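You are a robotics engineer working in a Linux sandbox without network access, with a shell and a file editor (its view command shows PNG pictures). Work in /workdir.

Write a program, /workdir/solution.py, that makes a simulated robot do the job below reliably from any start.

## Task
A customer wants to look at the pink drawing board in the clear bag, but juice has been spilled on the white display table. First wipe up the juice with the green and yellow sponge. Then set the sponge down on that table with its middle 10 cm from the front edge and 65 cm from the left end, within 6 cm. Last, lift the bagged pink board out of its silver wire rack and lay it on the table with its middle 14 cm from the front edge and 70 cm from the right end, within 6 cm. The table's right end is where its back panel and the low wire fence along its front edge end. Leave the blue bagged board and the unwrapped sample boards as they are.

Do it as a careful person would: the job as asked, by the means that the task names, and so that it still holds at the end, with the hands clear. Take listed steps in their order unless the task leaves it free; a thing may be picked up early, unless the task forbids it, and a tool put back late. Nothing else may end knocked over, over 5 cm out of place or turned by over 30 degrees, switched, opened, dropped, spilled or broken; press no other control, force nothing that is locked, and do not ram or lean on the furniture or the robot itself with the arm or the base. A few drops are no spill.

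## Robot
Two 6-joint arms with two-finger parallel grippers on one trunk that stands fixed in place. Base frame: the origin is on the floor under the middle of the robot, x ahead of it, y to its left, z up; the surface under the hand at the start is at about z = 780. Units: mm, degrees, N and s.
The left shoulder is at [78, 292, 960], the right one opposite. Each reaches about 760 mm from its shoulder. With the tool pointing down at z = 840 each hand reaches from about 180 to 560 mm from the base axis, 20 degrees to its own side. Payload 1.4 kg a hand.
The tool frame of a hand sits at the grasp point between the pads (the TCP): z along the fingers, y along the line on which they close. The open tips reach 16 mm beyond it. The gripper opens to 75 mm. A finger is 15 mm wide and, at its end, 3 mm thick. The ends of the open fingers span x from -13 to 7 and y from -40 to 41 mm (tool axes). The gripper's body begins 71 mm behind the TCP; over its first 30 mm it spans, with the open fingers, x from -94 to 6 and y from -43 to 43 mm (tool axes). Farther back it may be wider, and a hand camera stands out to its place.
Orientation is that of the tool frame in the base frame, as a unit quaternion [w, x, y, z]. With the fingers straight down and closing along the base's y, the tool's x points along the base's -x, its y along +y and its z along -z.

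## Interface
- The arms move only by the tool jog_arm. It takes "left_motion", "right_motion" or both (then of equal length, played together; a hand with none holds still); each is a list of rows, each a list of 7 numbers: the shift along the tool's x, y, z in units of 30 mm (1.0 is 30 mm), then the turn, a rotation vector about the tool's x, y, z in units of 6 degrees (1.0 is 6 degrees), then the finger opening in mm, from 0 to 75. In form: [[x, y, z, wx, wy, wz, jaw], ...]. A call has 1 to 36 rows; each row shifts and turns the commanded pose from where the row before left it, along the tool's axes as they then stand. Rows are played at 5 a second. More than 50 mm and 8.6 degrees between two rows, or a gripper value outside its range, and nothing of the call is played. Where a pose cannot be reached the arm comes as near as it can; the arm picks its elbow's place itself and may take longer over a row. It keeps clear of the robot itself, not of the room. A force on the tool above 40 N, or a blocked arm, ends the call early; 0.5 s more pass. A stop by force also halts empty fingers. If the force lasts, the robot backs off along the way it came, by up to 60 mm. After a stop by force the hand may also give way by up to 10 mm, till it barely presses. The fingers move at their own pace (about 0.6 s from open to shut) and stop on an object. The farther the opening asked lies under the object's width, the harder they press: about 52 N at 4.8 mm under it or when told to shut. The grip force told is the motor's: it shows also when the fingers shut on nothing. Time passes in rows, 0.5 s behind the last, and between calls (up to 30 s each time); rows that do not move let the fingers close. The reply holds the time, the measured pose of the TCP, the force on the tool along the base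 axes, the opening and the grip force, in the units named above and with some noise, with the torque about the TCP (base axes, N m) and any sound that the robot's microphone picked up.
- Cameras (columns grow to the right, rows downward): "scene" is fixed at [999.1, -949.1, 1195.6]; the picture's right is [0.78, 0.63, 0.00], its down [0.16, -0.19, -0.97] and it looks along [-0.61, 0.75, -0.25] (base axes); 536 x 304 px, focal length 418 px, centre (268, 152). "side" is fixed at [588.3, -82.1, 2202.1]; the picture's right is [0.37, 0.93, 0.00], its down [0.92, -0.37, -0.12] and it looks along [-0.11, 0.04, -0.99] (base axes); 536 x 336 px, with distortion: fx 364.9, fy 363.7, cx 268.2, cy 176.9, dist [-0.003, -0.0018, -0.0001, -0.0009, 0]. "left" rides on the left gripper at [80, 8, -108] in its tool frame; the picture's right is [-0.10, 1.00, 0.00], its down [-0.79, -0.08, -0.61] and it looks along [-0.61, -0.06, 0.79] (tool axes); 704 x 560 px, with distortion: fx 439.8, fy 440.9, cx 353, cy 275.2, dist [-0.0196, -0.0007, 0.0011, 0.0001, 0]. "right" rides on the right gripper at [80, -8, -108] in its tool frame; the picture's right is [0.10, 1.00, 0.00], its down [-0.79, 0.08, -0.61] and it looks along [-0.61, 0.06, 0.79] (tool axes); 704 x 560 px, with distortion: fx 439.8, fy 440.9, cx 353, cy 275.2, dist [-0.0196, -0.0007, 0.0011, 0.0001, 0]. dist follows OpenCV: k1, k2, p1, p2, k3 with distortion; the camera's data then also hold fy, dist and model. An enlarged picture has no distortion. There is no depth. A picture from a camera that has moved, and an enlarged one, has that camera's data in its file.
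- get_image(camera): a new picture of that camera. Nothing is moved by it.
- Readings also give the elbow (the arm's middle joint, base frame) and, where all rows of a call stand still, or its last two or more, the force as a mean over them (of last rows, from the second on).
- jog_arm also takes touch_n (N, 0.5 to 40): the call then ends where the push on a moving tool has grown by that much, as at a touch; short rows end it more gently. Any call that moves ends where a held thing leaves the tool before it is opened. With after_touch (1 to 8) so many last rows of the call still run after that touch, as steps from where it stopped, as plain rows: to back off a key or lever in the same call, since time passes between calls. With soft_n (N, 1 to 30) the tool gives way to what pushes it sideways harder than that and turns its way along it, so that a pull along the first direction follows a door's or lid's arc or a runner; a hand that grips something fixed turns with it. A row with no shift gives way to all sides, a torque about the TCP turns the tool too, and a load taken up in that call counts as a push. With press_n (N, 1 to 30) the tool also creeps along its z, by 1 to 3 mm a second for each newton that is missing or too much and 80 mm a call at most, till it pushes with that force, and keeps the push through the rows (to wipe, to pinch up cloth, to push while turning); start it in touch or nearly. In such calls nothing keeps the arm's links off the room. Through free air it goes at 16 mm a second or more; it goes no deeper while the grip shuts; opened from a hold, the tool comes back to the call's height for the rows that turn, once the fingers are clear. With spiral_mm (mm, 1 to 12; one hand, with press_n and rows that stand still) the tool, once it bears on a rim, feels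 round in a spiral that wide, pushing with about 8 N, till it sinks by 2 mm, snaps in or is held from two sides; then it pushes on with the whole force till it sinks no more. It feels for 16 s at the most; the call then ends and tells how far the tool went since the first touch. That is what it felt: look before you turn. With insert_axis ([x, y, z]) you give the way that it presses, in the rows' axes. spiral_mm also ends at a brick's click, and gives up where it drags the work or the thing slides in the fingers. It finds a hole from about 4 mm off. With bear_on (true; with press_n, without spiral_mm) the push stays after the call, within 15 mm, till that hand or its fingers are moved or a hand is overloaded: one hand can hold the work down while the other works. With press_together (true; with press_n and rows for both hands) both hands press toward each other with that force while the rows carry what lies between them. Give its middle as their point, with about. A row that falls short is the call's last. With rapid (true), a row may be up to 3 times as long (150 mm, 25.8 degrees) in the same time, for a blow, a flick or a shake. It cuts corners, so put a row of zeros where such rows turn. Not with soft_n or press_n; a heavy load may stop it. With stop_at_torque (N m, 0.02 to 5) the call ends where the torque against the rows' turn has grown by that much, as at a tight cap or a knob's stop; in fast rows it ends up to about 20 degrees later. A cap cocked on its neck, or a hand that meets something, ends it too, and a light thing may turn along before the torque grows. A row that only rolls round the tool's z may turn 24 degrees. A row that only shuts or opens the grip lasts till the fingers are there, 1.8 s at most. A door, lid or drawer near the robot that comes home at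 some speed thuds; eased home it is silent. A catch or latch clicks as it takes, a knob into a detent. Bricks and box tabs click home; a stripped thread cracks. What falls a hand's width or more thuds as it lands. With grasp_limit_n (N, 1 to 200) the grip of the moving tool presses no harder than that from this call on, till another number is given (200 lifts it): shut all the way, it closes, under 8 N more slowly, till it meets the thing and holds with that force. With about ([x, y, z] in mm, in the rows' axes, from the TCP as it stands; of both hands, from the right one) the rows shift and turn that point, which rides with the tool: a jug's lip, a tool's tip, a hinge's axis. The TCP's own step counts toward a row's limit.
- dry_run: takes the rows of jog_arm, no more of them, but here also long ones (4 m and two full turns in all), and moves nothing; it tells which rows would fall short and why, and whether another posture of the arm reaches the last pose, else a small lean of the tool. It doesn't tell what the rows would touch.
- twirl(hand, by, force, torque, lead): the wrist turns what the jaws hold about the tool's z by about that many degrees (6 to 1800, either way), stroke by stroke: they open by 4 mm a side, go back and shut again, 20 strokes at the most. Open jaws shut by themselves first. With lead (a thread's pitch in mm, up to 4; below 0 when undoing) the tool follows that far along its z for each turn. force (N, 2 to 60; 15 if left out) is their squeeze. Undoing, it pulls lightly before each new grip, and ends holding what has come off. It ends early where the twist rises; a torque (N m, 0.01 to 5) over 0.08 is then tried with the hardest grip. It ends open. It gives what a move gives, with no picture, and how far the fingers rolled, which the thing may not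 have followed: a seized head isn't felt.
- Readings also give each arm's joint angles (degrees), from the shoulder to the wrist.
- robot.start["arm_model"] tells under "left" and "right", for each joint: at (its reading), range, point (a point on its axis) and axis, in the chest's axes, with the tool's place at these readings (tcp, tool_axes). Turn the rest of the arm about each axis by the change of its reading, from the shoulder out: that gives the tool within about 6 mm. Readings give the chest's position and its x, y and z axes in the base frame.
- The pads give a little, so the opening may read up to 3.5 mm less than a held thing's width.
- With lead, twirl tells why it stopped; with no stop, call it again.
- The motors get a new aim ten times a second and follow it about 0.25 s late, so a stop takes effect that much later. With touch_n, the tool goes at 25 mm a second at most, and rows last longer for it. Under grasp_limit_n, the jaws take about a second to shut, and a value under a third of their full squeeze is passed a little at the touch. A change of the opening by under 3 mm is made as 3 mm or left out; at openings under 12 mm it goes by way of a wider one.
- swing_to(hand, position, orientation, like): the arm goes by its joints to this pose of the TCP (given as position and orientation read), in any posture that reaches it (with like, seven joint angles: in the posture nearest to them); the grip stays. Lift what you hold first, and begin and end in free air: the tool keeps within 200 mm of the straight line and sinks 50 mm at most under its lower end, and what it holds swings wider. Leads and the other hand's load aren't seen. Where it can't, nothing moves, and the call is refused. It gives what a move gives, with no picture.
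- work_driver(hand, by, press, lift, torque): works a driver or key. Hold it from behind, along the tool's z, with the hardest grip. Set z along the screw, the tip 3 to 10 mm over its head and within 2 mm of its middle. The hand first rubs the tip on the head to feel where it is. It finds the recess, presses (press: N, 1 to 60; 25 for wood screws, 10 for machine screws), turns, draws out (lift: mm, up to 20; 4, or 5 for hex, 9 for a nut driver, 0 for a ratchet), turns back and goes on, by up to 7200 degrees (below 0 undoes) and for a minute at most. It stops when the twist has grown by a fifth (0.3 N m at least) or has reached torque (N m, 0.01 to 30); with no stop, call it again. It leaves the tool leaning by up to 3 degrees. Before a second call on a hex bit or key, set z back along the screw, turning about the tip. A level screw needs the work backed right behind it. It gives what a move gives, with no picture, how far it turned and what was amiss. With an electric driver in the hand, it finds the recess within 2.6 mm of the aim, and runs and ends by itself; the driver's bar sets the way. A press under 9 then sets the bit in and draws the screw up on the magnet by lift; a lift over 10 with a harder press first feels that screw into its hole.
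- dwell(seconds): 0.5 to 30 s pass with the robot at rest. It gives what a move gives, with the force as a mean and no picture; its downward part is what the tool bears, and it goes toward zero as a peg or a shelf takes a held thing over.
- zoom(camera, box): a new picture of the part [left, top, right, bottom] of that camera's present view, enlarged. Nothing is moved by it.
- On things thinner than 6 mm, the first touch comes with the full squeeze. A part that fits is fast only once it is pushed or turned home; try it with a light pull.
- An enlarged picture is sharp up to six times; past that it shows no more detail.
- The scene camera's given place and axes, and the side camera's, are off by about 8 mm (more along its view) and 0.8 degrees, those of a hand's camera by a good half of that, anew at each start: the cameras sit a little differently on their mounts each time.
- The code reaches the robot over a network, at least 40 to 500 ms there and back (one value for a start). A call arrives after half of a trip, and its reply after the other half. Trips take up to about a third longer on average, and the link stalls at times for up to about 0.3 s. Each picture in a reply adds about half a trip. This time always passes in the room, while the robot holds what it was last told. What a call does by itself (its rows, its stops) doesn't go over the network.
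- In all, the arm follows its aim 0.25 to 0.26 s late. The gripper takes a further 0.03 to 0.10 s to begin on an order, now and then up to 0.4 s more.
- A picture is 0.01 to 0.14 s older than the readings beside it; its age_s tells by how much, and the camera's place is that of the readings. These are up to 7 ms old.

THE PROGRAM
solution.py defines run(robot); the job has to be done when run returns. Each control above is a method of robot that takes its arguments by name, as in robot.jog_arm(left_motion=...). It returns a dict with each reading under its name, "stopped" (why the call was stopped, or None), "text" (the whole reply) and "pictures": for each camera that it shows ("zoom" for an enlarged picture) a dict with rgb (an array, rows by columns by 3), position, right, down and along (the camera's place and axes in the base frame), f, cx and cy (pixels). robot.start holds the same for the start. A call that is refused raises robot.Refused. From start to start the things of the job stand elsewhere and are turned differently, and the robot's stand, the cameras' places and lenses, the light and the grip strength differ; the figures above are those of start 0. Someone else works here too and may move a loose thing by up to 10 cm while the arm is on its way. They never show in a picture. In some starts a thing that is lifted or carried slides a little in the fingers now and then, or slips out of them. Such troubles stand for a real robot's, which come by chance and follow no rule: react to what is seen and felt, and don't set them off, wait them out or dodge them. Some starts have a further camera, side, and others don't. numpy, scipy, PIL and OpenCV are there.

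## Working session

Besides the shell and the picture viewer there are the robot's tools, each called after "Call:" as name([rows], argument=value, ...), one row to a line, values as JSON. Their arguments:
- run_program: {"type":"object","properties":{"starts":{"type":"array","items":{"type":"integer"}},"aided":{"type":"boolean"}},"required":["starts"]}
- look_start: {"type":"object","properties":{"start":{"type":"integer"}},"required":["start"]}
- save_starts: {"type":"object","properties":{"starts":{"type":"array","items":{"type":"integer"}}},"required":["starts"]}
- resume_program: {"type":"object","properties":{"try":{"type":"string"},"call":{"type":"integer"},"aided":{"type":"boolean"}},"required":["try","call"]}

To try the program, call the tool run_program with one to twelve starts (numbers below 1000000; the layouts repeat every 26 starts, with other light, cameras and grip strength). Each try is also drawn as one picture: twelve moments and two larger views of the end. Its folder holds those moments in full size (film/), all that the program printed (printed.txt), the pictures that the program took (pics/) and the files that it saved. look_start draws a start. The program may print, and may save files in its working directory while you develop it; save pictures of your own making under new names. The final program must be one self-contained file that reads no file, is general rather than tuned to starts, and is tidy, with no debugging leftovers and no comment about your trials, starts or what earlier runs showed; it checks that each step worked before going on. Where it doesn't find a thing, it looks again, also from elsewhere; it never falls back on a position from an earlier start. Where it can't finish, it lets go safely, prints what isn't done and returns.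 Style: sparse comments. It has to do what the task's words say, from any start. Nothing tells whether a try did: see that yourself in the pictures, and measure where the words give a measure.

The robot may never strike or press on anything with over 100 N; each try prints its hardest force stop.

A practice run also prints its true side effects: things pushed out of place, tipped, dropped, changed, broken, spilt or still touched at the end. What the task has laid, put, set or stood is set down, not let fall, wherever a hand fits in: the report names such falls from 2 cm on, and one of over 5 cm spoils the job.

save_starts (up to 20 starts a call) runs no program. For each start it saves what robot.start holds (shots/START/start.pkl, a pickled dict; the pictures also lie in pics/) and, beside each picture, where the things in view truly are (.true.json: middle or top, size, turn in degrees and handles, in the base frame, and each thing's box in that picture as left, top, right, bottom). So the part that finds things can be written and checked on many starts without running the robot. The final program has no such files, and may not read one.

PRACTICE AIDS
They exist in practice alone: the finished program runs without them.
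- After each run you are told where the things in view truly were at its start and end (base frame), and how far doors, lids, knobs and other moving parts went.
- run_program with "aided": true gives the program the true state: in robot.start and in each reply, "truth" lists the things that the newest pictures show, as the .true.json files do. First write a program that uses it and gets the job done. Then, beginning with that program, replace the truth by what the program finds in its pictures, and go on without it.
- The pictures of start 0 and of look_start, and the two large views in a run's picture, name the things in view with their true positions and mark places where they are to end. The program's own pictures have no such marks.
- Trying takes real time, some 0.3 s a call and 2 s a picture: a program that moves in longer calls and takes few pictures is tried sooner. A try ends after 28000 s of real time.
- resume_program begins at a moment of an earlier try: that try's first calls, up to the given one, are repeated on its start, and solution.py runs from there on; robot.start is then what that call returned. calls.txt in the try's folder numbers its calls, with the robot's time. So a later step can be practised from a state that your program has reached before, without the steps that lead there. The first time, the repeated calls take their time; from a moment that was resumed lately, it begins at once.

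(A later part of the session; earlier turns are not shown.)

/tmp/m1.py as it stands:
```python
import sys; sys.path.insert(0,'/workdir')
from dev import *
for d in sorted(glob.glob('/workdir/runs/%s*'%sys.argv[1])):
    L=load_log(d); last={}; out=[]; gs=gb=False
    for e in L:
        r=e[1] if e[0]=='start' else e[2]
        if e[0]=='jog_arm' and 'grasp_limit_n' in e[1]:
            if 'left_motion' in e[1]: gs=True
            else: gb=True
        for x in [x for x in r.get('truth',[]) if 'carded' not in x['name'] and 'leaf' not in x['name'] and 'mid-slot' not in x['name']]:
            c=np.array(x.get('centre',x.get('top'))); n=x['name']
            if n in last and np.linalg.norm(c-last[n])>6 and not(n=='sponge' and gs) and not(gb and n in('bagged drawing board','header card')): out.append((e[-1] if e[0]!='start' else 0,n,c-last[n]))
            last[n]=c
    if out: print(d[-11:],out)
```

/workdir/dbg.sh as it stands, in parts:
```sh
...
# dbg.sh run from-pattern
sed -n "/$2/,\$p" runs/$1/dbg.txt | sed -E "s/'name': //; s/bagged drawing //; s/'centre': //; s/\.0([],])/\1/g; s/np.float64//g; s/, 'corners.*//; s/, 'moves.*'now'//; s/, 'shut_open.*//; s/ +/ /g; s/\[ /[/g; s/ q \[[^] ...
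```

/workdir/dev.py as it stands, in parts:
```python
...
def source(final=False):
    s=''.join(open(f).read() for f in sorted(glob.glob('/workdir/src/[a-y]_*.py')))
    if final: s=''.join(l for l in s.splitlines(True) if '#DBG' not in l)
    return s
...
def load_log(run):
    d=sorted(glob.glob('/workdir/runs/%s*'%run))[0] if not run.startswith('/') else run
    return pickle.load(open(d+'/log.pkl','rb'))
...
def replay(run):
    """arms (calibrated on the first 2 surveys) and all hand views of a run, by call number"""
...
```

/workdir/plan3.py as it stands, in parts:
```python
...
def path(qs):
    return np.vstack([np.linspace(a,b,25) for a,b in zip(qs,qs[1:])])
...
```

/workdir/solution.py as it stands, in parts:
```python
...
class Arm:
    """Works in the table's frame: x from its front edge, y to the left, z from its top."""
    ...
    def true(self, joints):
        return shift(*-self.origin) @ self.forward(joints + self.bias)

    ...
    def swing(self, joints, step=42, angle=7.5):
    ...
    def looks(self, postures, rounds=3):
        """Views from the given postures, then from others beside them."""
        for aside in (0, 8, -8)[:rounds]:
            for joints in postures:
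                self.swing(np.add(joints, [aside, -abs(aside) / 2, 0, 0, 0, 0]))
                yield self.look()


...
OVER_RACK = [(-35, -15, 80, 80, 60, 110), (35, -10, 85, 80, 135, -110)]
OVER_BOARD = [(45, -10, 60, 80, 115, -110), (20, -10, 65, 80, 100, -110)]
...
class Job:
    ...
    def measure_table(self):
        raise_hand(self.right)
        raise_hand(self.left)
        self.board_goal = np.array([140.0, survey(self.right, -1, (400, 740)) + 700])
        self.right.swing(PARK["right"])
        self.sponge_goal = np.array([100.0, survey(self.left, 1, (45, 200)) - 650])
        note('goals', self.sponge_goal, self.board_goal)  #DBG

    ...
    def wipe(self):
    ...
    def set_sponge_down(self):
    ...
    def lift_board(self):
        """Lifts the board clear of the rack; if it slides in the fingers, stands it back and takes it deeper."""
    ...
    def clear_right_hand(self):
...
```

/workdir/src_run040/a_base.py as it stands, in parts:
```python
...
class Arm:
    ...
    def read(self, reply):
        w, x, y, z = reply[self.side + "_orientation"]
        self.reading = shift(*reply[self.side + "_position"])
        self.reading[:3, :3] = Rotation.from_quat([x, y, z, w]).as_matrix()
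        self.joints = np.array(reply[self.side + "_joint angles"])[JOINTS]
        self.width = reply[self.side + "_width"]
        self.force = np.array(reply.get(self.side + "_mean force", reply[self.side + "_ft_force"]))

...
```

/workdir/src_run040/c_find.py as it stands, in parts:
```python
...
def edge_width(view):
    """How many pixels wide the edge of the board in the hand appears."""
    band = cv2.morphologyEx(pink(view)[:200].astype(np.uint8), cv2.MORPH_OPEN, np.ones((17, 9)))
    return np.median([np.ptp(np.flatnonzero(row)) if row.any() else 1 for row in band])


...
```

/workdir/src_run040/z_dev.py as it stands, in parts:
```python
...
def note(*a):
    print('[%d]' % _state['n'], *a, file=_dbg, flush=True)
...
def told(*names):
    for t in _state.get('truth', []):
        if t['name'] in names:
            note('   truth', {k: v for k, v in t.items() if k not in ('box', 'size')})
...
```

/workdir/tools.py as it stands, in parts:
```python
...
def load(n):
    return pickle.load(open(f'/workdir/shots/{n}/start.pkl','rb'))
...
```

View /workdir/runs/042_start66673/film.png

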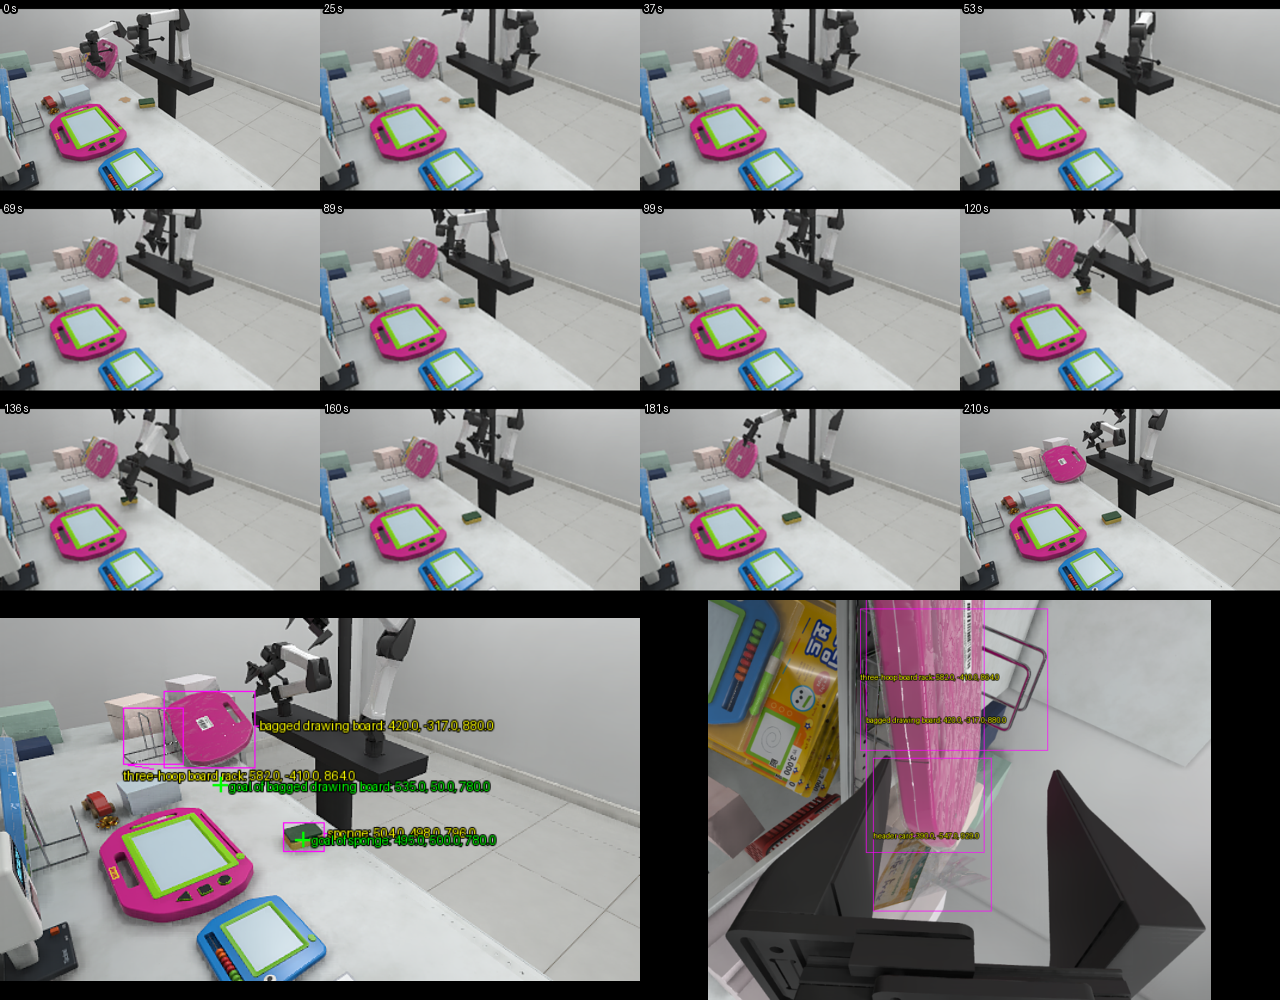

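```bash
cd /workdir && cat > /tmp/g.py <<'E'
import sys,glob,re,pickle,numpy as np
sys.path.insert(0,'/workdir')
for d in sorted(sum([glob.glob('/workdir/runs/%s*'%p) for p in sys.argv[1:]],[])):
    try: L=pickle.load(open(d+'/log.pkl','rb')); t=open(d+'/dbg.txt').read()
    except Exception as e: continue
    g=[(e[3],e[2]['right_gripper_force'],e[2]['right_width'],e[2]['clock']) for e in L if e[0]=='jog_arm' and 'right_motion' in e[1] and e[2]['right_gripper_force']>15 and e[2]['right_width']>20]
    print(d.split('/')[-1],'F',[round(x[1]) for x in g][:9],'w',g[0][2] if g else None,'slid',re.findall(r'slid (\S+)',t),'SL',t.count('SLIPPED'))
E
python /tmp/g.py 018 019 020 021 023 040 042
```

```text
018_start10 F [60, 60, 60, 60, 60, 60, 60, 60] w 35.4 slid ['0.1', '3.5', '3.5'] SL 0
018_start11 F [58, 59, 58, 59, 59, 59, 59, 59] w 35.3 slid ['0.0', '0.2', '1.8'] SL 0
018_start16 F [57, 57, 57, 57, 57, 57, 57, 57] w 35.3 slid ['0.0', '3.2', '6.4'] SL 0
018_start8 F [50, 50, 50, 50, 50, 50, 50, 50] w 35.3 slid ['0.0', '-0.2', '3.6'] SL 0
019_start10 F [60, 60, 44, 59, 56, 60, 60, 60, 60] w 35.4 slid ['40.5', '6.5', '7.1', '7.1'] SL 1
019_start16 F [57, 58, 39, 56, 52, 57, 57, 57, 57] w 35.3 slid ['32.1', '-1.7', '3.4', '7.2'] SL 0
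019_start8 F [50, 50, 49, 46, 50, 49, 50, 50, 50] w 35.3 slid ['18.4', '1.2', '1.2', '2.4'] SL 0
020_start10 F [60, 60, 58, 54, 60, 59, 60, 60, 60] w 35.4 slid ['34.6', '-3.0', '-3.1', '-3.1'] SL 0
020_start16 F [57, 57, 57, 57, 57, 57, 57, 57, 57] w 35.3 slid ['-20.4', '-3.6', '-3.5', '-3.3'] SL 1
020_start3 F [56, 56, 56, 52, 56, 56, 56, 57, 56] w 35.4 slid ['20.4', '-0.3', '-0.5', '0.4'] SL 0
020_start7 F [51, 51, 40, 49, 48, 51, 51, 51, 51] w 35.4 slid ['37.0', '1.1', '1.1', '0.9'] SL 0
023_start105 F [50, 51, 51, 51, 50, 50, 51, 51, 50] w 35.5 slid ['0.7', '0.8', '1.2'] SL 0
023_start219 F [59, 59, 58, 58, 58, 58, 59, 58, 58] w 35.5 slid ['0.7', '0.7', '4.7'] SL 0
023_start26 F [52, 51, 52, 51, 52, 52, 52, 52, 52] w 35.3 slid ['0.4', '0.7', '4.7'] SL 0
023_start28 F [58, 58, 58, 58, 58, 58, 58, 58, 58] w 35.3 slid ['0.3', '0.5', '1.9'] SL 0
023_start30 F [55, 55, 55, 54, 56, 55, 55, 55, 55] w 35.3 slid ['-0.3', '0.0', '3.4'] SL 0
023_start31 F [60, 60, 60, 60, 60, 60, 60, 60, 60] w 35.3 slid ['0.0', '0.4', '0.2'] SL 0
023_start330 F [54, 54, 54, 54, 55, 54, 54, 54, 54] w 35.3 slid ['0.0', '0.3', '2.0'] SL 0
023_start35 F [50, 50, 50, 50, 50, 50, 50, 49, 50] w 35.3 slid ['-0.2', '-0.2', '1.5'] SL 0
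023_start40 F [60, 60, 60, 60, 59, 60, 60, 60, 60] w 35.3 slid ['-0.8', '0.2', '0.0'] SL 0
023_start441 F [56, 56, 56, 56, 56, 56, 55, 56, 56] w 35.3 slid ['0.0', '0.0', '2.2'] SL 0
023_start46 F [56, 56, 56, 56, 56, 56, 56, 56, 56] w 35.3 slid ['0.0', '0.0', '2.1'] SL 0
023_start58 F [] w None slid [] SL 0
040_start1003 F [58, 58, 58, 58, 58, 57, 58, 58, 58] w 35.3 slid ['0.3', '0.3', '2.2'] SL 0
040_start10102 F [59, 60, 60, 60, 60, 60, 60, 60, 60] w 35.3 slid ['18.3', '1.4', '1.4', '8.6'] SL 0
040_start2010 F [50, 51, 50, 50, 50, 50, 50, 50, 50] w 35.4 slid ['19.1', '-1.4', '-1.4', '3.1'] SL 0
040_start3021 F [60, 61, 60, 60, 60, 60, 60, 60, 59] w 35.4 slid ['0.0', '29.7', '4.4', '4.6', '7.4'] SL 0
040_start4036 F [51, 51, 51, 50, 51, 50, 51, 50, 51] w 35.4 slid ['0.0', '0.0', '1.4'] SL 0
040_start46 F [55, 54, 54, 54, 55, 55, 54, 55, 54] w 35.3 slid ['0.0', '0.0', '1.8'] SL 0
040_start5047 F [56, 56, 56, 56, 56, 56, 56, 56, 56] w 35.2 slid ['0.0', '0.0', '2.8'] SL 0
040_start58 F [51, 51, 51, 51, 51, 51, 50, 51, 52] w 35.3 slid ['0.0', '0.0', '3.9'] SL 0
040_start6058 F [52, 52, 52, 52, 52, 52, 52, 52, 52] w 35.3 slid ['-0.4', '18.0', '2.3', '2.8', '3.8'] SL 0
040_start7069 F [52, 52, 52, 52, 52, 52, 52, 52, 52] w 35.4 slid ['0.0', '0.0', '7.9'] SL 0
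040_start8080 F [56, 56, 56, 56, 56, 56, 56, 56, 55] w 35.2 slid ['-2.5', '0.0', '1.3'] SL 0
042_start66673 F [50, 50] w 35.2 slid ['0.0'] SL 1
```

```bash
cd /workdir && cat > /tmp/e.py <<'E'
import sys,glob,cv2,numpy as np
sys.path.insert(0,'/workdir')
from dev import *
class V: pass
for d in sorted(glob.glob('/workdir/runs/%s*'%sys.argv[1]),key=lambda d:int(d.split('start')[-1])):
    fs=sorted(glob.glob(d+'/pics/*.png'))
    r=[f for f in fs if f.endswith('right.png')]
    out=[];w0=None
    for f in r[11:]:
        v=V(); v.rgb=cv2.imread(f)[...,::-1].copy()
        try: w=edge_width(v)
        except Exception as e: w=0
        out.append('%s:%d'%(f.split('/')[-1][:3],w))
    print(d.split('start')[-1],' '.join(out))
E
python /tmp/e.py 041; for s in 10102 2010 3021 6058; do echo == $s; grep -E "inhand|slid|REGRASP|right play" runs/040_start$s/dbg.txt | sed -n '/grasp_limit_n.: 200/,$p' | head -16 | sed -E "s/ q \[[^]]*\]//; s/ +/ /g; s/np.float64//g" | cut -c1-150; done
```

```text
39 093:99 096:56 099:78 102:177 105:177 107:176 109:170
48 108:197 110:58 114:82 117:206 119:206 122:206 124:207
11111 112:216 114:57 117:80 121:187 123:187 125:186 127:179
22223 095:1 098:56 101:76 105:165 107:165 109:165 111:160
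33337 093:133 096:58 099:83 102:194 105:194 107:194 109:181
44449 111:147 113:59 117:82 120:202 122:145 127:206 130:207 132:188 135:186
55561 092:117 095:59 098:83 101:202 104:202 106:188 108:184
66673 111:212 113:58 116:83 120:198 122:198 124:109 129:197 132:210 135:211 137:158 142:178 145:179 147:117 152:142
77789 112:190 114:57 117:81 121:195 123:154 127:203 131:205 133:181 135:177
88801 093:220 096:59 101:84 105:204 107:206 109:204 112:205
99907 115:127 117:57 120:79 124:186 126:185 128:184 131:181
123457 107:222 109:59 113:84 116:211 118:211 121:211 123:188
== 10102
[81] right play 3 {'grasp_limit_n': 200} p [ -35.6 -484.1 207.9] err [-0.1 -0.5 -0.8 -0.3 0.1 -0.2] F [-1.5 0.7 1.2] w 35.3 
[83] inhand [ 29.5 -15.3 118.6] w 35.3 [468.0, -472.0, 908.0] -90.0 129 [782.0, 1033.0] [13.4]
[84] right play 6 {} p [ -25.2 -474.7 251.8] err [ -0.5 -26.4 10.8 5.6 0.7 1.5] F [-1.1 0.1 -5.6] w 43.9 
[86] inhand [ 19.6 -23.8 140.4] w 43.9 [485.0, -469.0, 930.0] -93.0 127 [798.0, 1061.0] [5.1]
[86] slid 18.3
[86] REGRASP
[87] right play 9 {} p [ -47. -478.4 225.9] err [ 5.6 1.2 -6.6 -0.2 1. 0.6] F [ 1.1 -3.7 6.7] w 35.3 
[88] inhand [ 24. -17. 140.8] w 35.3 [469.0, -470.0, 908.0] -92.0 128 [778.0, 1038.0] [15.0]
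[89] right play 3 {} p [ -46.5 -481.9 223. ] err [ 2.1 -0. -3.9 -0.2 0.2 0.4] F [-0.4 -0.4 1.9] w 50.2 
[90] inhand [ 29.3 -16.6 137.9] w 50.2 [469.0, -470.0, 908.0] -92.0 128 [778.0, 1038.0] [15.1]
[91] right play 3 {} p [ -34. -484.4 208.3] err [-0.4 1.1 -5.2 -0.4 -0.2 -0.2] F [-3.6 1.8 1.6] w 50.2 
[92] inhand [ 32.1 -16.7 118.4] w 50.2 [469.0, -470.0, 908.0] -92.0 128 [778.0, 1038.0] [15.1]
[95] right play 3 {} p [ -34. -484.4 208.8] err [-0.4 1.4 -5.7 -0.5 -0.2 -0.2] F [-0.7 -0.8 2.4] w 35.3 
[96] inhand [ 32.1 -16.2 118.5] w 35.3 [469.0, -470.0, 908.0] -92.0 128 [777.0, 1039.0] [14.3]
[97] right play 6 {} p [ -28.4 -473.6 245.9] err [ 0.5 -32.7 13.1 6.6 0.7 2.1] F [-0.2 -1.1 -5.8] w 35.3 
[99] inhand [ 27.9 -20. 119.8] w 35.3 [470.0, -459.0, 941.0] -93.0 126 [812.0, 1070.0] [6.4]
== 2010
[96] right play 3 {'grasp_limit_n': 200} p [ -35. -429.9 204. ] err [ 1.1 -1. 1.2 0.4 0.3 0.3] F [-0.7 -2.2 1.8] w 35.4 
[98] inhand [-6.4 10.1 86.2] w 35.4 [418.0, -422.0, 908.0] -90.0 128 [782.0, 1033.0] [14.5]
[99] right play 6 {} p [ -26. -419.6 252.2] err [ 1.1 -25.3 8.9 5.3 0.4 1.3] F [ 1.1 -1.3 -5.9] w 34.8 
[101] inhand [-11.6 6.4 109.8] w 34.8 [434.0, -415.0, 934.0] -93.0 126 [801.0, 1068.0] [-0.1]
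[101] slid 19.1
[101] REGRASP
[102] right play 9 {} p [ -45.5 -427.1 224.4] err [ 4.1 2.6 -5.2 -0.5 1.2 0.3] F [-4. -0.3 1.5] w 35.4 
[103] inhand [-13. 8.4 108.3] w 35.4 [419.0, -422.0, 909.0] -92.0 127 [778.0, 1040.0] [14.0]
[104] right play 3 {} p [ -46. -429.6 222. ] err [ 1.6 0.8 -3.5 -0.2 0.4 0.4] F [ 0.1 -1.2 2.5] w 50.4 
[105] inhand [-10.7 8.9 107.2] w 50.4 [418.0, -423.0, 908.0] -91.0 129 [783.0, 1033.0] [17.6]
[106] right play 3 {} p [ -32.5 -432.5 206.3] err [-1.4 2.5 -4.2 -0.6 -0. 0. ] F [-0.9 -0.9 1.1] w 50.4 
[107] inhand [-5.3 5.4 86.4] w 50.4 [418.0, -423.0, 908.0] -91.0 129 [783.0, 1033.0] [17.6]
[110] right play 3 {} p [ -34. -431.9 204.9] err [-0.8 0.4 -3.9 -0.2 -0.2 -0.1] F [-0.7 -2.1 2.7] w 35.4 
[111] inhand [-4.6 9. 86.8] w 35.4 [419.0, -423.0, 908.0] -91.0 128 [781.0, 1035.0] [15.5]
[112] right play 6 {} p [ -28.3 -421.1 244.8] err [ -0.5 -31.9 12.9 6.7 0. 1.5] F [-1.7 1. -8.9] w 35.4 
[114] inhand [-3.5 8.3 86.9] w 35.4 [419.0, -410.0, 946.0] -92.0 126 [813.0, 1079.0] [4.5]
== 3021
[81] right play 3 {'grasp_limit_n': 200} p [ -34. -431.8 210.4] err [-0.9 1.9 -1.2 -0.2 -0.3 -0. ] F [-1.2 -0.8 1.9] w 35.4 
[83] inhand [ 20.4 -7.7 107.9] w 35.4 [418.0, -422.0, 908.0] -90.0 128 [782.0, 1034.0] [13.6]
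[84] right play 5 {} p [ -28.2 -421.2 250.7] err [ -0.1 -29.9 10.1 6.4 0.4 1.7] F [-0.4 0.8 -9. ] w 35.4 
[86] inhand [ 18.3 -10.2 109.1] w 35.4 [420.0, -410.0, 945.0] -91.0 126 [810.0, 1080.0] [3.8]
[86] slid 0.0
[87] right play 7 {} p [ -24. -398. 351.4] err [ -1.8 -29.1 8.9 7. 0. 1.9] F [-0.2 1.2 -4.8] w 35.4 
[89] inhand [ 9.6 -9.2 136.4] w 35.4 [444.0, -394.0, 1029.0] -94.0 130 [899.0, 1159.0] [-15.0]
[89] slid 29.7
[89] REGRASP
[90] right play 19 {} p [ -53.3 -426.4 231.9] err [ 4.3 -0.5 -4.8 0.4 0.8 0.8] F [ 1. -3.2 6.3] w 35.4 
[91] inhand [ 14.3 -6.3 136.2] w 35.4 [416.0, -421.0, 908.0] -92.0 128 [776.0, 1040.0] [1.7]
[92] right play 3 {} p [ -50. -429.7 231.8] err [ 0.9 2. -2.7 -0.3 0.3 0.3] F [-0.2 0.6 2. ] w 50.3 
[93] inhand [ 18.3 -9.9 133.8] w 50.3 [416.0, -421.0, 908.0] -92.0 128 [776.0, 1040.0] [1.7]
[94] right play 4 {} p [ -32.5 -430.8 208.9] err [ 0.2 2.2 -4.1 -0.4 0.1 -0.2] F [-1.3 -0.8 3.6] w 50.3 
[95] inhand [ 20.2 -10.1 105. ] w 50.3 [416.0, -421.0, 908.0] -92.0 128 [776.0, 1040.0] [1.7]
[98] right play 3 {} p [ -32.7 -431.4 208.2] err [-0.4 1.6 -3.7 -0.3 -0.2 0.1] F [-0.7 -1.8 2.8] w 35.4 
== 6058
[79] right play 3 {'grasp_limit_n': 200} p [ -34.4 -427.9 207.9] err [-0.3 0.7 0.9 -0.1 -0. 0.1] F [-2.1 1.2 0.8] w 35.3 
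[81] inhand [11.7 3.1 99.3] w 35.3 [418.0, -422.0, 908.0] -90.0 128 [782.0, 1033.0] [14.6]
[82] right play 6 {} p [ -28.2 -417.6 247.2] err [ 0.1 -31.8 13. 6.6 0.2 1.5] F [-0.1 -0.7 -7.5] w 35.3 
[84] inhand [ 11.1 0.9 100. ] w 35.3 [420.0, -411.0, 944.0] -91.0 126 [811.0, 1077.0] [3.2]
[84] slid -0.4
[85] right play 7 {} p [ -23.8 -393.7 350.3] err [ -1.1 -29.2 10.1 6.8 0.1 1.5] F [ -4.7 2.2 -10.9] w 35.3 
[87] inhand [ 6.6 1.8 119.7] w 35.3 [440.0, -391.0, 1035.0] -92.0 130 [910.0, 1161.0] [-11.9]
[87] slid 18.0
[87] REGRASP
[88] right play 18 {} p [ -46.3 -421.3 227.8] err [ 6.2 3.3 -6.8 -0.3 1.5 0.8] F [ 0.5 -3.1 7.2] w 35.3 
[89] inhand [ 7.4 3. 125.7] w 35.3 [422.0, -416.0, 908.0] -91.0 128 [781.0, 1035.0] [-1.6]
[90] right play 3 {} p [ -44.8 -425.3 223. ] err [ 2.2 1.6 -2.1 -0.4 0.4 0.3] F [ 0.3 -1.2 3.2] w 50.3 
[91] inhand [ 13.6 5. 120.6] w 50.3 [422.0, -416.0, 908.0] -91.0 128 [781.0, 1035.0] [-1.7]
[92] right play 3 {} p [ -33.6 -426.6 207.8] err [ 1.1 1.3 -3.5 -0.5 0.1 -0.3] F [-1.2 -1. 2.2] w 50.3 
[93] inhand [ 15.7 5.4 101.3] w 50.3 [422.0, -416.0, 908.0] -91.0 128 [781.0, 1035.0] [-1.7]
[96] right play 3 {} p [ -33.2 -426.8 208. ] err [ 0.8 1.7 -3.4 -0.6 0. -0.1] F [-2.4 1.3 0.7] w 35.4 
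```

```bash
cd /workdir && ls runs | sed 's/_start.*//' | uniq -c | tr '\n' ' '; diff <(sed -n '/def reach_board/,/def look_for_board/p' runs/023_start26/solution.py) <(sed -n '/def reach_board/,/def look_for_board/p' runs/040_start1003/solution.py); python /tmp/m1.py 040 | tail -15
```

```text
      1 003       1 004       1 005       1 006       6 007       1 008       1 009       1 010       1 011       3 012       2 013      12 014       1 015       4 016      12 017       4 018       3 019       4 020       1 021       6 022      12 023       1 024       1 025       1 026       1 027       1 028       1 029       1 030       1 031       1 032       1 033       1 034       1 035       1 036       1 037       1 038       1 039      11 040      12 041       1 042 0_start3021 [(90, 'tall gift box lid', array([  5., -14.,   0.])), (90, 'tall gift box', array([  5., -14.,   0.]))]
0_start6058 [(88, 'three-hoop board rack', array([7., 0., 0.])), (88, 'tall gift box lid', array([  3., -12.,   0.])), (88, 'tall gift box', array([  3., -11.,   0.]))]
```

```bash
cd /workdir && ls exp; cat exp/slide.py; cat tools.py | head -40; sed -n '/# -* board/,/# -* giving up/p' src/d_job.py | grep -c . ; for r in 024 030 039; do tail -32 runs/${r}_*/solution.py | head -5; done 2>/dev/null | head -5; ls -d runs/02[4-9]* runs/03*
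```

```text
dry.py
e1.py
e2.py
e3.py
e4.py
e5.py
e6.py
e7.py
e8.py
slide.py


_move = Arm.move
_n = {'k': 0}
def _test_move(self, *goals, **k):
    _move(self, *goals, **k)
    if self.side == 'right' and self.least_width == 20:
        _n['k'] += 1
        if _n['k'] == 1:
            self.jaw = 38; self.play([self.aim] * 2); self.jaw = 0; self.play([self.aim] * 3)
            note('FORCED')
Arm.move = _test_move
import pickle, json, glob, os, numpy as np, cv2
from PIL import Image, ImageDraw
def load(n):
    return pickle.load(open(f'/workdir/shots/{n}/start.pkl','rb'))
def truth(n):
    out={}
    for f in glob.glob(f'/workdir/shots/{n}/pics/*.true.json'):
        for t in json.load(open(f))['things']:
            out.setdefault(t['name'],t)
    return out
def starts():
    return sorted(int(os.path.basename(d)) for d in glob.glob('/workdir/shots/*') if os.path.exists(d+'/start.pkl'))
def sheet(ims,cols,path,labels=None,scale=1):
    h=max(i.shape[0] for i in ims); w=max(i.shape[1] for i in ims)
    rows=(len(ims)+cols-1)//cols
    S=np.zeros((rows*h,cols*w,3),np.uint8)
    for k,i in enumerate(ims):
        i=np.ascontiguousarray(i).copy()
        if labels: cv2.putText(i,str(labels[k]),(4,22),0,0.7,(255,0,0),2)
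        S[k//cols*h:k//cols*h+i.shape[0],k%cols*w:k%cols*w+i.shape[1]]=i
    if scale!=1: S=cv2.resize(S,None,fx=scale,fy=scale,interpolation=cv2.INTER_AREA if scale<1 else cv2.INTER_CUBIC)
    Image.fromarray(S).save(path)
def project(p,P):
    P=np.asarray(P,float); d=P-p['position']
    z=d@p['along']; x=d@p['right']/z; y=d@p['down']/z
    if 'dist' in p and p['dist'] is not None:
        k1,k2,p1,p2,k3=p['dist']; r=x*x+y*y; g=1+k1*r+k2*r*r+k3*r**3
        x,y=x*g+2*p1*x*y+p2*(r+2*x*x), y*g+p1*(r+2*y*y)+2*p2*x*y
    return np.stack([p['cx']+p['f']*x,p['cy']+p.get('fy',p['f'])*y],-1),z
def ortho(p,x0,x1,y0,y1,z=780,res=1.5,grid=100):
    xs=np.arange(x1,x0,-res); ys=np.arange(y1,y0,-res)
    X,Y=np.meshgrid(xs,ys,indexing='ij')
    uv,d=project(p,np.stack([X,Y,np.full_like(X,z)],-1))
    uv[d<=0]=-10
    im=cv2.remap(p['rgb'],uv[...,0].astype('f4'),uv[...,1].astype('f4'),cv2.INTER_CUBIC)
    if grid:
        for x in range(int(np.ceil(x0/grid))*grid,int(x1),grid):
            r=int((x1-x)/res); cv2.putText(im,str(x),(0,r),0,0.4,(255,0,0),1)
            for y in range(int(np.ceil(y0/grid))*grid,int(y1),grid):
                c=int((y1-y)/res); cv2.drawMarker(im,(c,r),(255,0,0),cv2.MARKER_CROSS,5)
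150
from PIL import Image
import numpy as np
def run(robot):
    ims=[]
    def snap():
runs/024_start58
runs/025_start46
runs/026_start58
runs/027_start46
runs/028_start58
runs/029_start46
runs/030_start58
runs/031_start46
runs/032_start58
runs/033_start46
runs/034_start58
runs/035_start46
runs/036_start58
runs/037_start58
runs/038_start58
runs/039_start58
```

```bash
cd /workdir && python - <<'E'
from dev import *
L=load_log('042')
for t in L[0][1]['truth']:
    if 'rack' in t['name'] or 'bagged' in t['name'] or 'gift' in t['name'] or 'header' in t['name']: print({k:v for k,v in t.items() if k!='box'})
arms,V,T=replay('042')
for k in (115,):
    for n,t in T[k].items():
        if 'rack' in n or 'bagged' in n or 'gift' in n: print({k:v for k,v in t.items() if k!='box'})
import cv2
ims=[V[k].rgb for k in (87,115,105,111)]
cv2.imwrite('/tmp/s.png',np.vstack([np.hstack(ims[:2]),np.hstack(ims[2:])])[...,::-1])
E
```

```text
{'name': 'bagged drawing board', 'centre': [418.0, -372.0, 908.0], 'size': [458.0, 291.0, 36.0], 'yaw': -90.0, 'tilt': 128, 'foot_top_z': [782.0, 1033.0]}
{'name': 'three-hoop board rack', 'centre': [583.0, -416.0, 864.0], 'size': [115.0, 341.0, 169.0], 'yaw': -90.0, 'tilt': 0, 'foot_top_z': [780.0, 949.0]}
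{'name': 'small gift box lid', 'centre': [770.0, 25.0, 848.0], 'size': [100.0, 160.0, 25.0], 'yaw': -86.0, 'tilt': 0, 'foot_top_z': [835.0, 860.0]}
{'name': 'small gift box', 'centre': [770.0, 25.0, 819.0], 'size': [96.0, 156.0, 79.0], 'yaw': -86.0, 'tilt': 0, 'foot_top_z': [780.0, 859.0]}
{'name': 'header card', 'centre': [421.0, -624.0, 922.0], 'moves': 'turns', 'axis': [-0.62, 0.0, 0.79], 'pivot': [424.0, -590.0, 905.0], 'now': 14.2, 'shut_open': [0.0, 90.0]}
{'name': 'bagged drawing board', 'centre': [420.0, -317.0, 880.0], 'size': [458.0, 291.0, 36.0], 'yaw': -94.0, 'tilt': 157, 'foot_top_z': [758.0, 1001.0]}
{'name': 'three-hoop board rack', 'centre': [582.0, -410.0, 864.0], 'size': [115.0, 341.0, 169.0], 'yaw': -86.0, 'tilt': 0, 'foot_top_z': [780.0, 949.0]}
```

View /tmp/s.png

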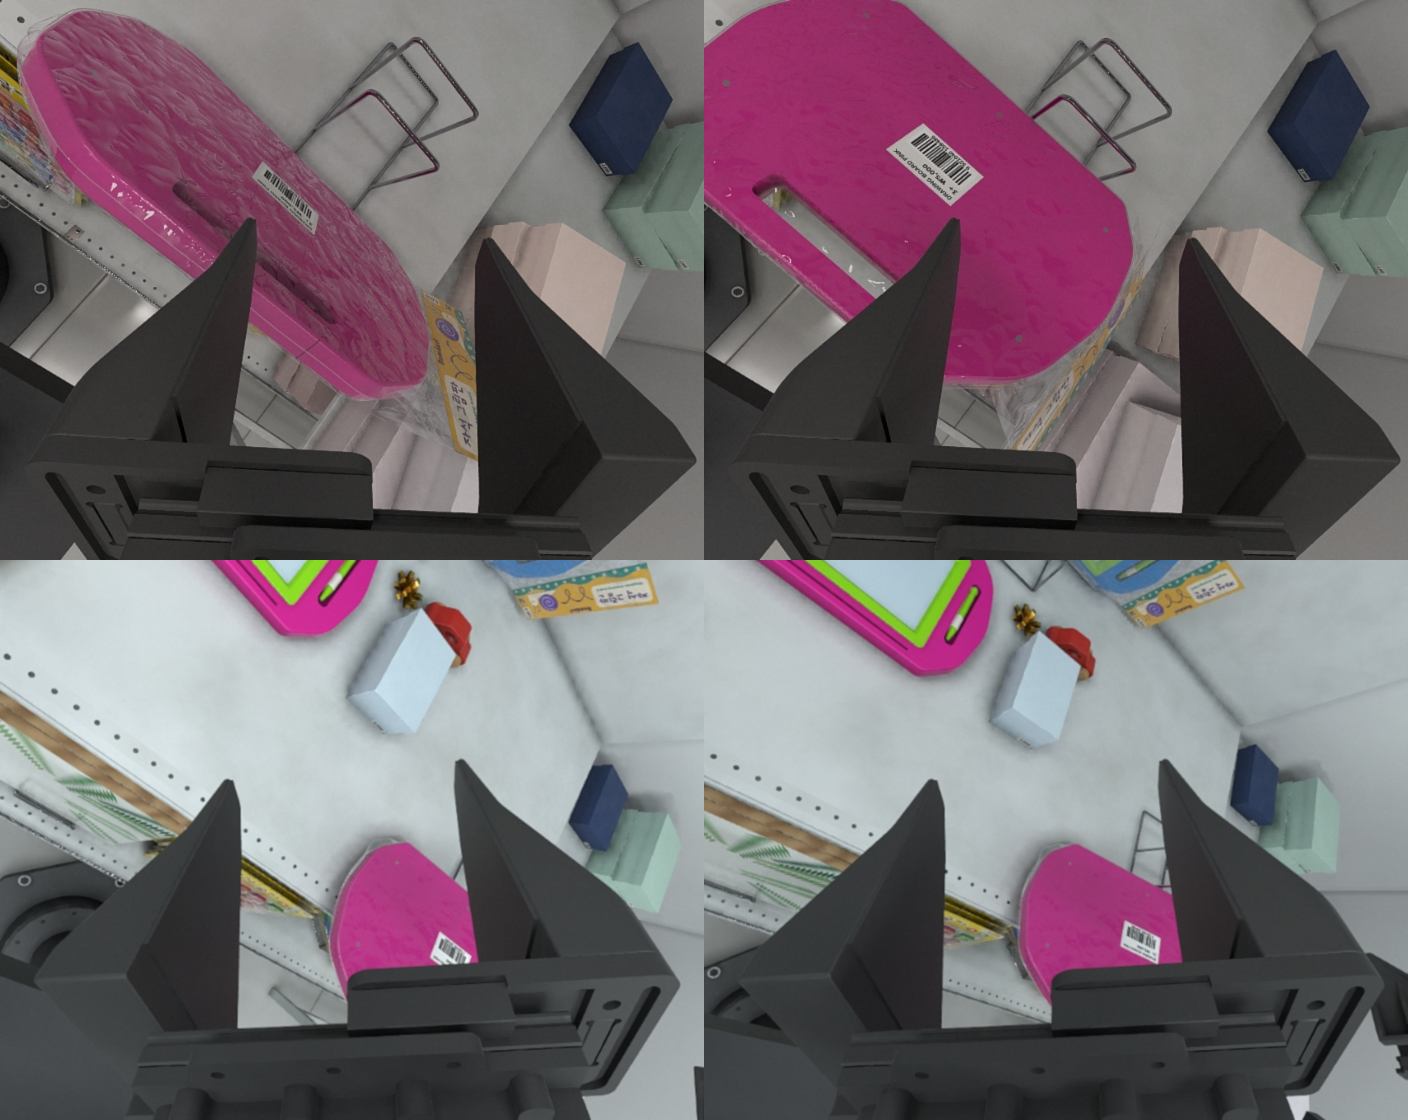

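```bash
cd /workdir && for r in 036_start58 039_start58; do n=$(grep -n "def let_go" runs/$r/solution.py | cut -d: -f1); sed -n "$((n+12)),\$p" runs/$r/solution.py | sed -n '18,60p' | cut -c1-200; echo ------; done | head -70; head -5 runs/039_start58/calls.txt; sed -n 80,95p runs/042_start66673/calls.txt;  grep -E "^\[8[0-9]\]" runs/042_start66673/dbg.txt | cut -c1-160
```

```text
------
------
1 2.5 s jog_arm
2 4.4 s jog_arm
3 5.8 s jog_arm
4 8.2 s jog_arm
5 9.4 s jog_arm
80 155.3 s jog_arm
81 155.6 s get_image
82 157.2 s jog_arm
83 159.8 s jog_arm
84 160.1 s get_image
85 165.5 s jog_arm
86 170.3 s jog_arm
87 170.5 s get_image
88 173.0 s jog_arm
89 173.3 s get_image
90 175.3 s jog_arm
91 176.3 s jog_arm
92 176.6 s get_image
93 178.8 s jog_arm
94 180.6 s jog_arm
95 180.9 s get_image
[80] left play 13 {} p [ 69.7 501.6  71.1] err [-1.4  0.   6.  -0.1  0.4  0.2] q [-29.5  30.1  96.8  28.9  73.7 -36.9] F [ 4.1  1.1 -3.4] w 75.0 
[81] sponge [(np.float64(1.4), array([105.7, 497.5,  16. ]), 170, 60.0)]
[81]    truth {'name': 'sponge', 'centre': [504.0, 498.0, 796.0], 'corners': [[553.0, 519.0, 797.0], [465.0, 535.0, 783.0], [454.0, 476.0, 783.0], [542.0, 460.0
[82] left play 2 {} p [ 66.1 499.4 107.3] err [ 3.2 -2.7  7.7  0.3  0.9 -0.1] q [-29.5  26.9  92.8  36.7  73.7 -36.8] F [-0.2 -0.6 -2.2] w 75.0 
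[83] left play 9 {} p [-107.2  295.2  286.1] err [-4.1 -0.5  0.8  0.4 -0.2  0.2] q [ -0.1 -14.3  96.4  79.7  89.6  -0.3] F [2.3 0.8 2.6] w 75.0 
[84] sponge [(np.float64(0.8), array([106.2, 492.4,  16. ]), 168, 60.0), (np.float64(0.8), array([106.2, 492.4,  16. ]), 168, 60.0)]
[84]    truth {'name': 'sponge', 'centre': [504.0, 498.0, 796.0], 'corners': [[553.0, 519.0, 797.0], [465.0, 535.0, 783.0], [454.0, 476.0, 783.0], [542.0, 460.0
[85] left play 21 {} p [-43.9 161.  516.3] err [-0.7  0.6  2.4  0.1 -0.6  0. ] q [  44.6   -9.6   59.7   80.1  114.2 -110.2] F [ 1.1 -0.4  2.2] w 75.0 
[86] right play 20 {} p [ -36.3 -359.4  432.6] err [ 0.2 -2.1 -1.2 -0.2 -0.4 -0.5] q [-34.6 -15.4  80.   80.2  60.7 109.9] F [-0.8  1.5 -0.7] w 75.0 
[87] board [  25.5 -373.4  129.9] axes [ 0.3 57.3 -0.7] [45.2  0.2 35.2] misfit 0.7 score 0.74
[87]    truth {'name': 'bagged drawing board', 'centre': [418.0, -372.0, 908.0], 'yaw': -90.0, 'tilt': 128, 'foot_top_z': [782.0, 1033.0]}
[87]    truth {'name': 'three-hoop board rack', 'centre': [583.0, -416.0, 864.0], 'yaw': -90.0, 'tilt': 0, 'foot_top_z': [780.0, 949.0]}
[88] right play 7 {} p [-128.1 -377.1  326.8] err [ 0.9  0.  -1.1  0.5 -0.1  0.1] q [-51.8 -28.6 105.5  75.   59.6  44.1] F [ 0.8 -1.9  4.8] w 75.0 
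[89] board [  25.7 -373.6  129.8] axes [ 0.2 57.3 -0.4] [45.1  0.1 35.3] misfit 0.4 score 0.74
[89]    truth {'name': 'bagged drawing board', 'centre': [418.0, -372.0, 908.0], 'yaw': -90.0, 'tilt': 128, 'foot_top_z': [782.0, 1033.0]}
```

```bash
cd /workdir && python - <<'E'
from dev import *
import glob
seen={}
for d in sorted(glob.glob('runs/040*')+glob.glob('runs/023*')):
    L=load_log('/workdir/'+d); T={}
    for e in L:
        r=e[1] if e[0]=='start' else e[2]
        if isinstance(r,dict):
            for x in r.get('truth',[]): T.setdefault(x['name'],x)
    b=np.array(T['bagged drawing board']['centre'])
    print(d[5:],b,[(n,np.array(T[n]['centre'])-b,T[n].get('yaw')) for n in T if n in('three-hoop board rack','tall gift box','header card')])
print({n:(T[n].get('centre',T[n].get('top')),T[n].get('size')) for n in T if 'letter' not in n})
E
```

```text
023_start105 [ 468. -422.  908.] [('header card', array([   3., -252.,   14.]), None), ('three-hoop board rack', array([164., -44., -44.]), -90.0), ('tall gift box', array([-103., -393.,   23.]), -72.0)]
023_start219 [ 418. -372.  908.] [('three-hoop board rack', array([165., -44., -44.]), -90.0), ('header card', array([   3., -252.,   14.]), None), ('tall gift box', array([-103., -393.,   23.]), -72.0)]
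023_start26 [ 418. -422.  908.] [('header card', array([   3., -252.,   14.]), None), ('three-hoop board rack', array([164., -44., -44.]), -90.0), ('tall gift box', array([-103., -393.,   23.]), -72.0)]
023_start28 [ 468. -422.  908.] [('header card', array([   3., -252.,   14.]), None), ('three-hoop board rack', array([164., -44., -44.]), -90.0), ('tall gift box', array([-103., -393.,   23.]), -72.0)]
023_start30 [ 418. -472.  908.] [('header card', array([   3., -252.,   14.]), None), ('three-hoop board rack', array([164., -44., -44.]), -90.0), ('tall gift box', array([-103., -393.,   23.]), -72.0)]
023_start31 [ 418. -422.  908.] [('header card', array([   3., -252.,   14.]), None), ('three-hoop board rack', array([164., -44., -44.]), -90.0), ('tall gift box', array([-103., -393.,   23.]), -72.0)]
023_start330 [ 418. -422.  908.] [('header card', array([   3., -252.,   14.]), None), ('three-hoop board rack', array([164., -44., -44.]), -90.0), ('tall gift box', array([-103., -393.,   23.]), -72.0)]
023_start35 [ 418. -372.  908.] [('three-hoop board rack', array([165., -44., -44.]), -90.0), ('header card', array([   3., -252.,   14.]), None), ('tall gift box', array([-103., -393.,   23.]), -72.0)]
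023_start40 [ 468. -472.  908.] [('header card', array([   3., -252.,   14.]), None), ('three-hoop board rack', array([165., -44., -44.]), -90.0), ('tall gift box', array([-103., -393.,   23.]), -72.0)]
023_start441 [ 418. -422.  908.] [('header card', array([   3., -252.,   14.]), None), ('three-hoop board rack', array([164., -44., -44.]), -90.0), ('tall gift box', array([-103., -393.,   23.]), -72.0)]
023_start46 [ 468. -372.  908.] [('header card', array([   3., -252.,   14.]), None), ('tall gift box', array([-103., -393.,   23.]), -72.0), ('three-hoop board rack', array([165., -44., -44.]), -90.0)]
023_start58 [ 417. -377.  908.] [('three-hoop board rack', array([166., -39., -44.]), -90.0), ('header card', array([  -2., -251.,   22.]), None), ('tall gift box', array([-102., -388.,   23.]), -72.0)]
040_start1003 [ 418. -422.  908.] [('header card', array([   3., -252.,   14.]), None), ('three-hoop board rack', array([164., -44., -44.]), -90.0), ('tall gift box', array([-103., -393.,   23.]), -72.0)]
040_start10102 [ 468. -472.  908.] [('header card', array([   3., -252.,   14.]), None), ('three-hoop board rack', array([164., -44., -44.]), -90.0), ('tall gift box', array([-103., -393.,   23.]), -72.0)]
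040_start2010 [ 418. -422.  908.] [('header card', array([   3., -252.,   14.]), None), ('three-hoop board rack', array([164., -44., -44.]), -90.0), ('tall gift box', array([-103., -393.,   23.]), -72.0)]
040_start3021 [ 418. -422.  908.] [('header card', array([   3., -252.,   14.]), None), ('three-hoop board rack', array([164., -44., -44.]), -90.0), ('tall gift box', array([-103., -393.,   23.]), -72.0)]
040_start4036 [ 417. -377.  908.] [('three-hoop board rack', array([166., -39., -44.]), -90.0), ('header card', array([  -1., -251.,   21.]), None), ('tall gift box', array([-102., -388.,   23.]), -72.0)]
040_start46 [ 468. -372.  908.] [('header card', array([   3., -252.,   14.]), None), ('tall gift box', array([-103., -393.,   23.]), -72.0), ('three-hoop board rack', array([165., -44., -44.]), -90.0)]
040_start5047 [ 418. -372.  908.] [('three-hoop board rack', array([165., -44., -44.]), -90.0), ('header card', array([   3., -252.,   14.]), None), ('tall gift box', array([-103., -393.,   23.]), -72.0)]
040_start58 [ 417. -377.  908.] [('three-hoop board rack', array([166., -39., -44.]), -90.0), ('header card', array([  -2., -251.,   22.]), None), ('tall gift box', array([-102., -388.,   23.]), -72.0)]
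040_start6058 [ 418. -422.  908.] [('header card', array([   3., -252.,   14.]), None), ('three-hoop board rack', array([164., -44., -44.]), -90.0), ('tall gift box', array([-103., -393.,   23.]), -72.0)]
040_start7069 [ 418. -372.  908.] [('three-hoop board rack', array([165., -44., -44.]), -90.0), ('header card', array([   3., -252.,   14.]), None), ('tall gift box', array([-103., -393.,   23.]), -72.0)]
040_start8080 [ 468. -372.  908.] [('header card', array([   3., -252.,   14.]), None), ('tall gift box', array([-103., -393.,   23.]), -72.0), ('three-hoop board rack', array([165., -44., -44.]), -90.0)]
{'sponge': ([486.0, 455.0, 796.0], None), 'display table front': ([585.0, 450.0, 780.0], [1120.0, 250.0]), 'bagged drawing board': ([468.0, -372.0, 908.0], [458.0, 291.0, 36.0]), 'header card': ([471.0, -624.0, 922.0], None), 'tall gift box lid': ([365.0, -765.0, 962.0], [150.0, 200.0, 35.0]), 'tall gift box': ([365.0, -765.0, 931.0], [146.0, 196.0, 94.0]), 'large shallow gift box lid': ([339.0, -768.0, 863.0], [220.0, 300.0, 43.0]), 'large shallow gift box': ([339.0, -768.0, 852.0], [216.0, 296.0, 63.0]), 'large deep gift box lid': ([336.0, -761.0, 801.0], [220.0, 300.0, 40.0]), 'large deep gift box': ([336.0, -761.0, 783.0], [216.0, 296.0, 72.0]), 'three-hoop board rack': ([633.0, -416.0, 864.0], [115.0, 341.0, 169.0]), 'small gift box lid': ([820.0, 25.0, 848.0], [100.0, 160.0, 25.0]), 'small gift box': ([820.0, 25.0, 819.0], [96.0, 156.0, 79.0]), 'eraser slider': ([739.0, 495.0, 810.0], None), 'leaf picture': ([393.0, 270.0, 534.0], [280.0, 360.0, 15.0]), 'round magnet stamp': ([807.0, 553.0, 807.0], [30.0, 30.0, 11.0]), 'square magnet stamp': ([855.0, 557.0, 807.0], [27.0, 27.0, 11.0]), 'doodle pad slider': ([738.0, 798.0, 796.0], None), 'sample drawing board': ([870.0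, 370.0, 795.0], [452.0, 291.0, 31.0]), 'sample doodle pad': ([822.0, 736.0, 788.0], [226.0, 195.0, 16.0]), 'red ring': ([431.0, 570.0, 460.0], [58.0, 55.0, 22.0]), 'orange ring': ([430.0, 570.0, 438.0], [70.0, 67.0, 22.0]), 'triangle magnet stamp': ([903.0, 553.0, 807.0], [31.0, 28.0, 11.0]), 'yellow ring': ([430.0, 570.0, 417.0], [83.0, 79.0, 22.0]), 'magnet pen': ([860.0, 193.0, 805.0], [122.0, 13.0, 13.0]), 'mid-slot card rack': ([443.0, 264.0, 460.0], [116.0, 206.0, 219.0])}
```

```bash
cd /workdir && cat > mkstate.py <<'E'
"""replays a logged run offline up to lay_board and stores the job's state"""
import sys, pickle, re, numpy as np
run=sys.argv[1]; d='/workdir/runs/'+run
src=open(d+'/solution.py').read().split('import pickle, traceback')[0]
ns={'note':lambda *a:None,'told':lambda *a:None}; exec(src,ns)
L=pickle.load(open(d+'/log.pkl','rb'))
class R:
    Refused=KeyError
    def __init__(s): s.start=L[0][1]; s.n=0
    def __getattr__(s,name):
        def call(**k):
            s.n+=1; e=L[s.n]; assert e[0]==name,(e[0],name); return e[2]
        return call
r=R(); job=ns['Job'](r); job.measure_table(); job.wipe(); job.set_sponge_down()
st={k:({a:b for a,b in v.__dict__.items() if a!='robot'} if k in('left','right') else v) for k,v in job.__dict__.items()}
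pickle.dump(st,open('/workdir/exp/state_%s.pkl'%run,'wb')); print(run,'call',r.n)
E
for r in 042_start66673 040_start8080 040_start10102 040_start58 040_start1003 023_start30; do python mkstate.py $r; done
cat > case.py <<'E'
"""case.py RUN 'python overrides' : dev build that resumes at lay_board"""
import sys, dev, base64, zlib
run, extra = sys.argv[1], sys.argv[2] if len(sys.argv)>2 else ''
blob=base64.b64encode(zlib.compress(open('/workdir/exp/state_%s.pkl'%run,'rb').read())).decode()
s=dev.source()+'''

FORCE = []   # (number of lifting move, row, rows open or 0 for a drop)
STOP = None
%s
import base64, zlib
def _job(self, robot):
    st = pickle.loads(zlib.decompress(base64.b64decode(%r)))
    for k, v in st.items():
        if k in ('left', 'right'):
            a = Arm.__new__(Arm); a.__dict__.update(v); a.robot = robot; v = a
        setattr(self, k, v)
Job.__init__ = _job
Job.measure_table = Job.wipe = Job.set_sponge_down = lambda self: None
_rec = {'k': 0}
class _Bad:
    def __init__(s, robot, arm): s.r, s.arm = robot, arm
_play = Arm.play
def _test_play(self, postures, **k):
    up = self.side == 'right' and self.least_width == 20 and self.jaw == 0 and self.true(postures[-1])[2, 3] > self.true(self.aim)[2, 3] + 20
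    if up:
        _rec['k'] += 1
        for n, row, length in FORCE:
            if n == _rec['k']:
                real = self.robot
                class Once:
                    def jog_arm(_, right_motion, **o):
                        for i in range(row, row + length if length else len(right_motion)):
                            if i < len(right_motion): right_motion[i][6] = 38.0 if length else 45.0
                        if not length: right_motion += [[0.0] * 7] * 4
                        return real.jog_arm(right_motion=right_motion, **o)
                self.robot = Once(); note('FORCED', n, row, length)
                try: return _play(self, postures, **k)
                finally: self.robot = real
    return _play(self, postures, **k)
Arm.play = _test_play
if STOP == 'drop':
    def _lay(self):
        self.left.swing(OVER_BOARD[0])
        try: self.lift_board()
        except Slipped: self.clear_right_hand()
        for v in self.right.looks(OVER_RACK, 1): told('bagged drawing board', 'three-hoop board rack', 'tall gift box')
    Job.lay_board = _lay
'''%(extra,blob)+open('/workdir/src/z_dev.py').read()
compile(s,'solution.py','exec'); open('/workdir/solution.py','w').write(s)
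E
python case.py 040_start1003 'FORCE=[(2,4,0)]; STOP="drop"; LIFT=[((22,3,70),5),((25,5,170),8),((0,8,235),24)]'
```

```text
042_start66673 call 84
040_start8080 call 83
040_start10102 call 71
040_start58 call 84
040_start1003 call 69
023_start30 call 67
```

Call:
resume_program(try="040_start1003", call=69, aided=true)

```text
start 1003: the program ran to its end; ended at 169 s after 22 calls; force stops 0; side effects: board front was dropped, not set down; bagged drawing board was let fall 11 cm into its place; picture: runs/043_start1003/film.png
truly, at the start (base frame, mm): sponge middle [437.0, 287.0, 796.0]; display table front top [535.0, 400.0, 780.0], turned -90.0 degrees; bagged drawing board middle [418.0, -422.0, 908.0], turned -90.0 degrees
truly, at the end (base frame, mm): sponge middle [503.0, 452.0, 796.0]; display table front top [535.0, 400.0, 780.0], turned -90.0 degrees; bagged drawing board middle [436.0, -398.0, 883.0], turned -90.0 degrees
truly, parts that move: header card turns from 0 (shut) to 90 (open) degrees: 14.2 at the start, -6.7 to 14.2 on the way, -6.7 at the end; eraser slider slides from 0 (shut) to 250 (open) mm: 0 at the start, 0 to 0 on the way, 0 at the end
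```

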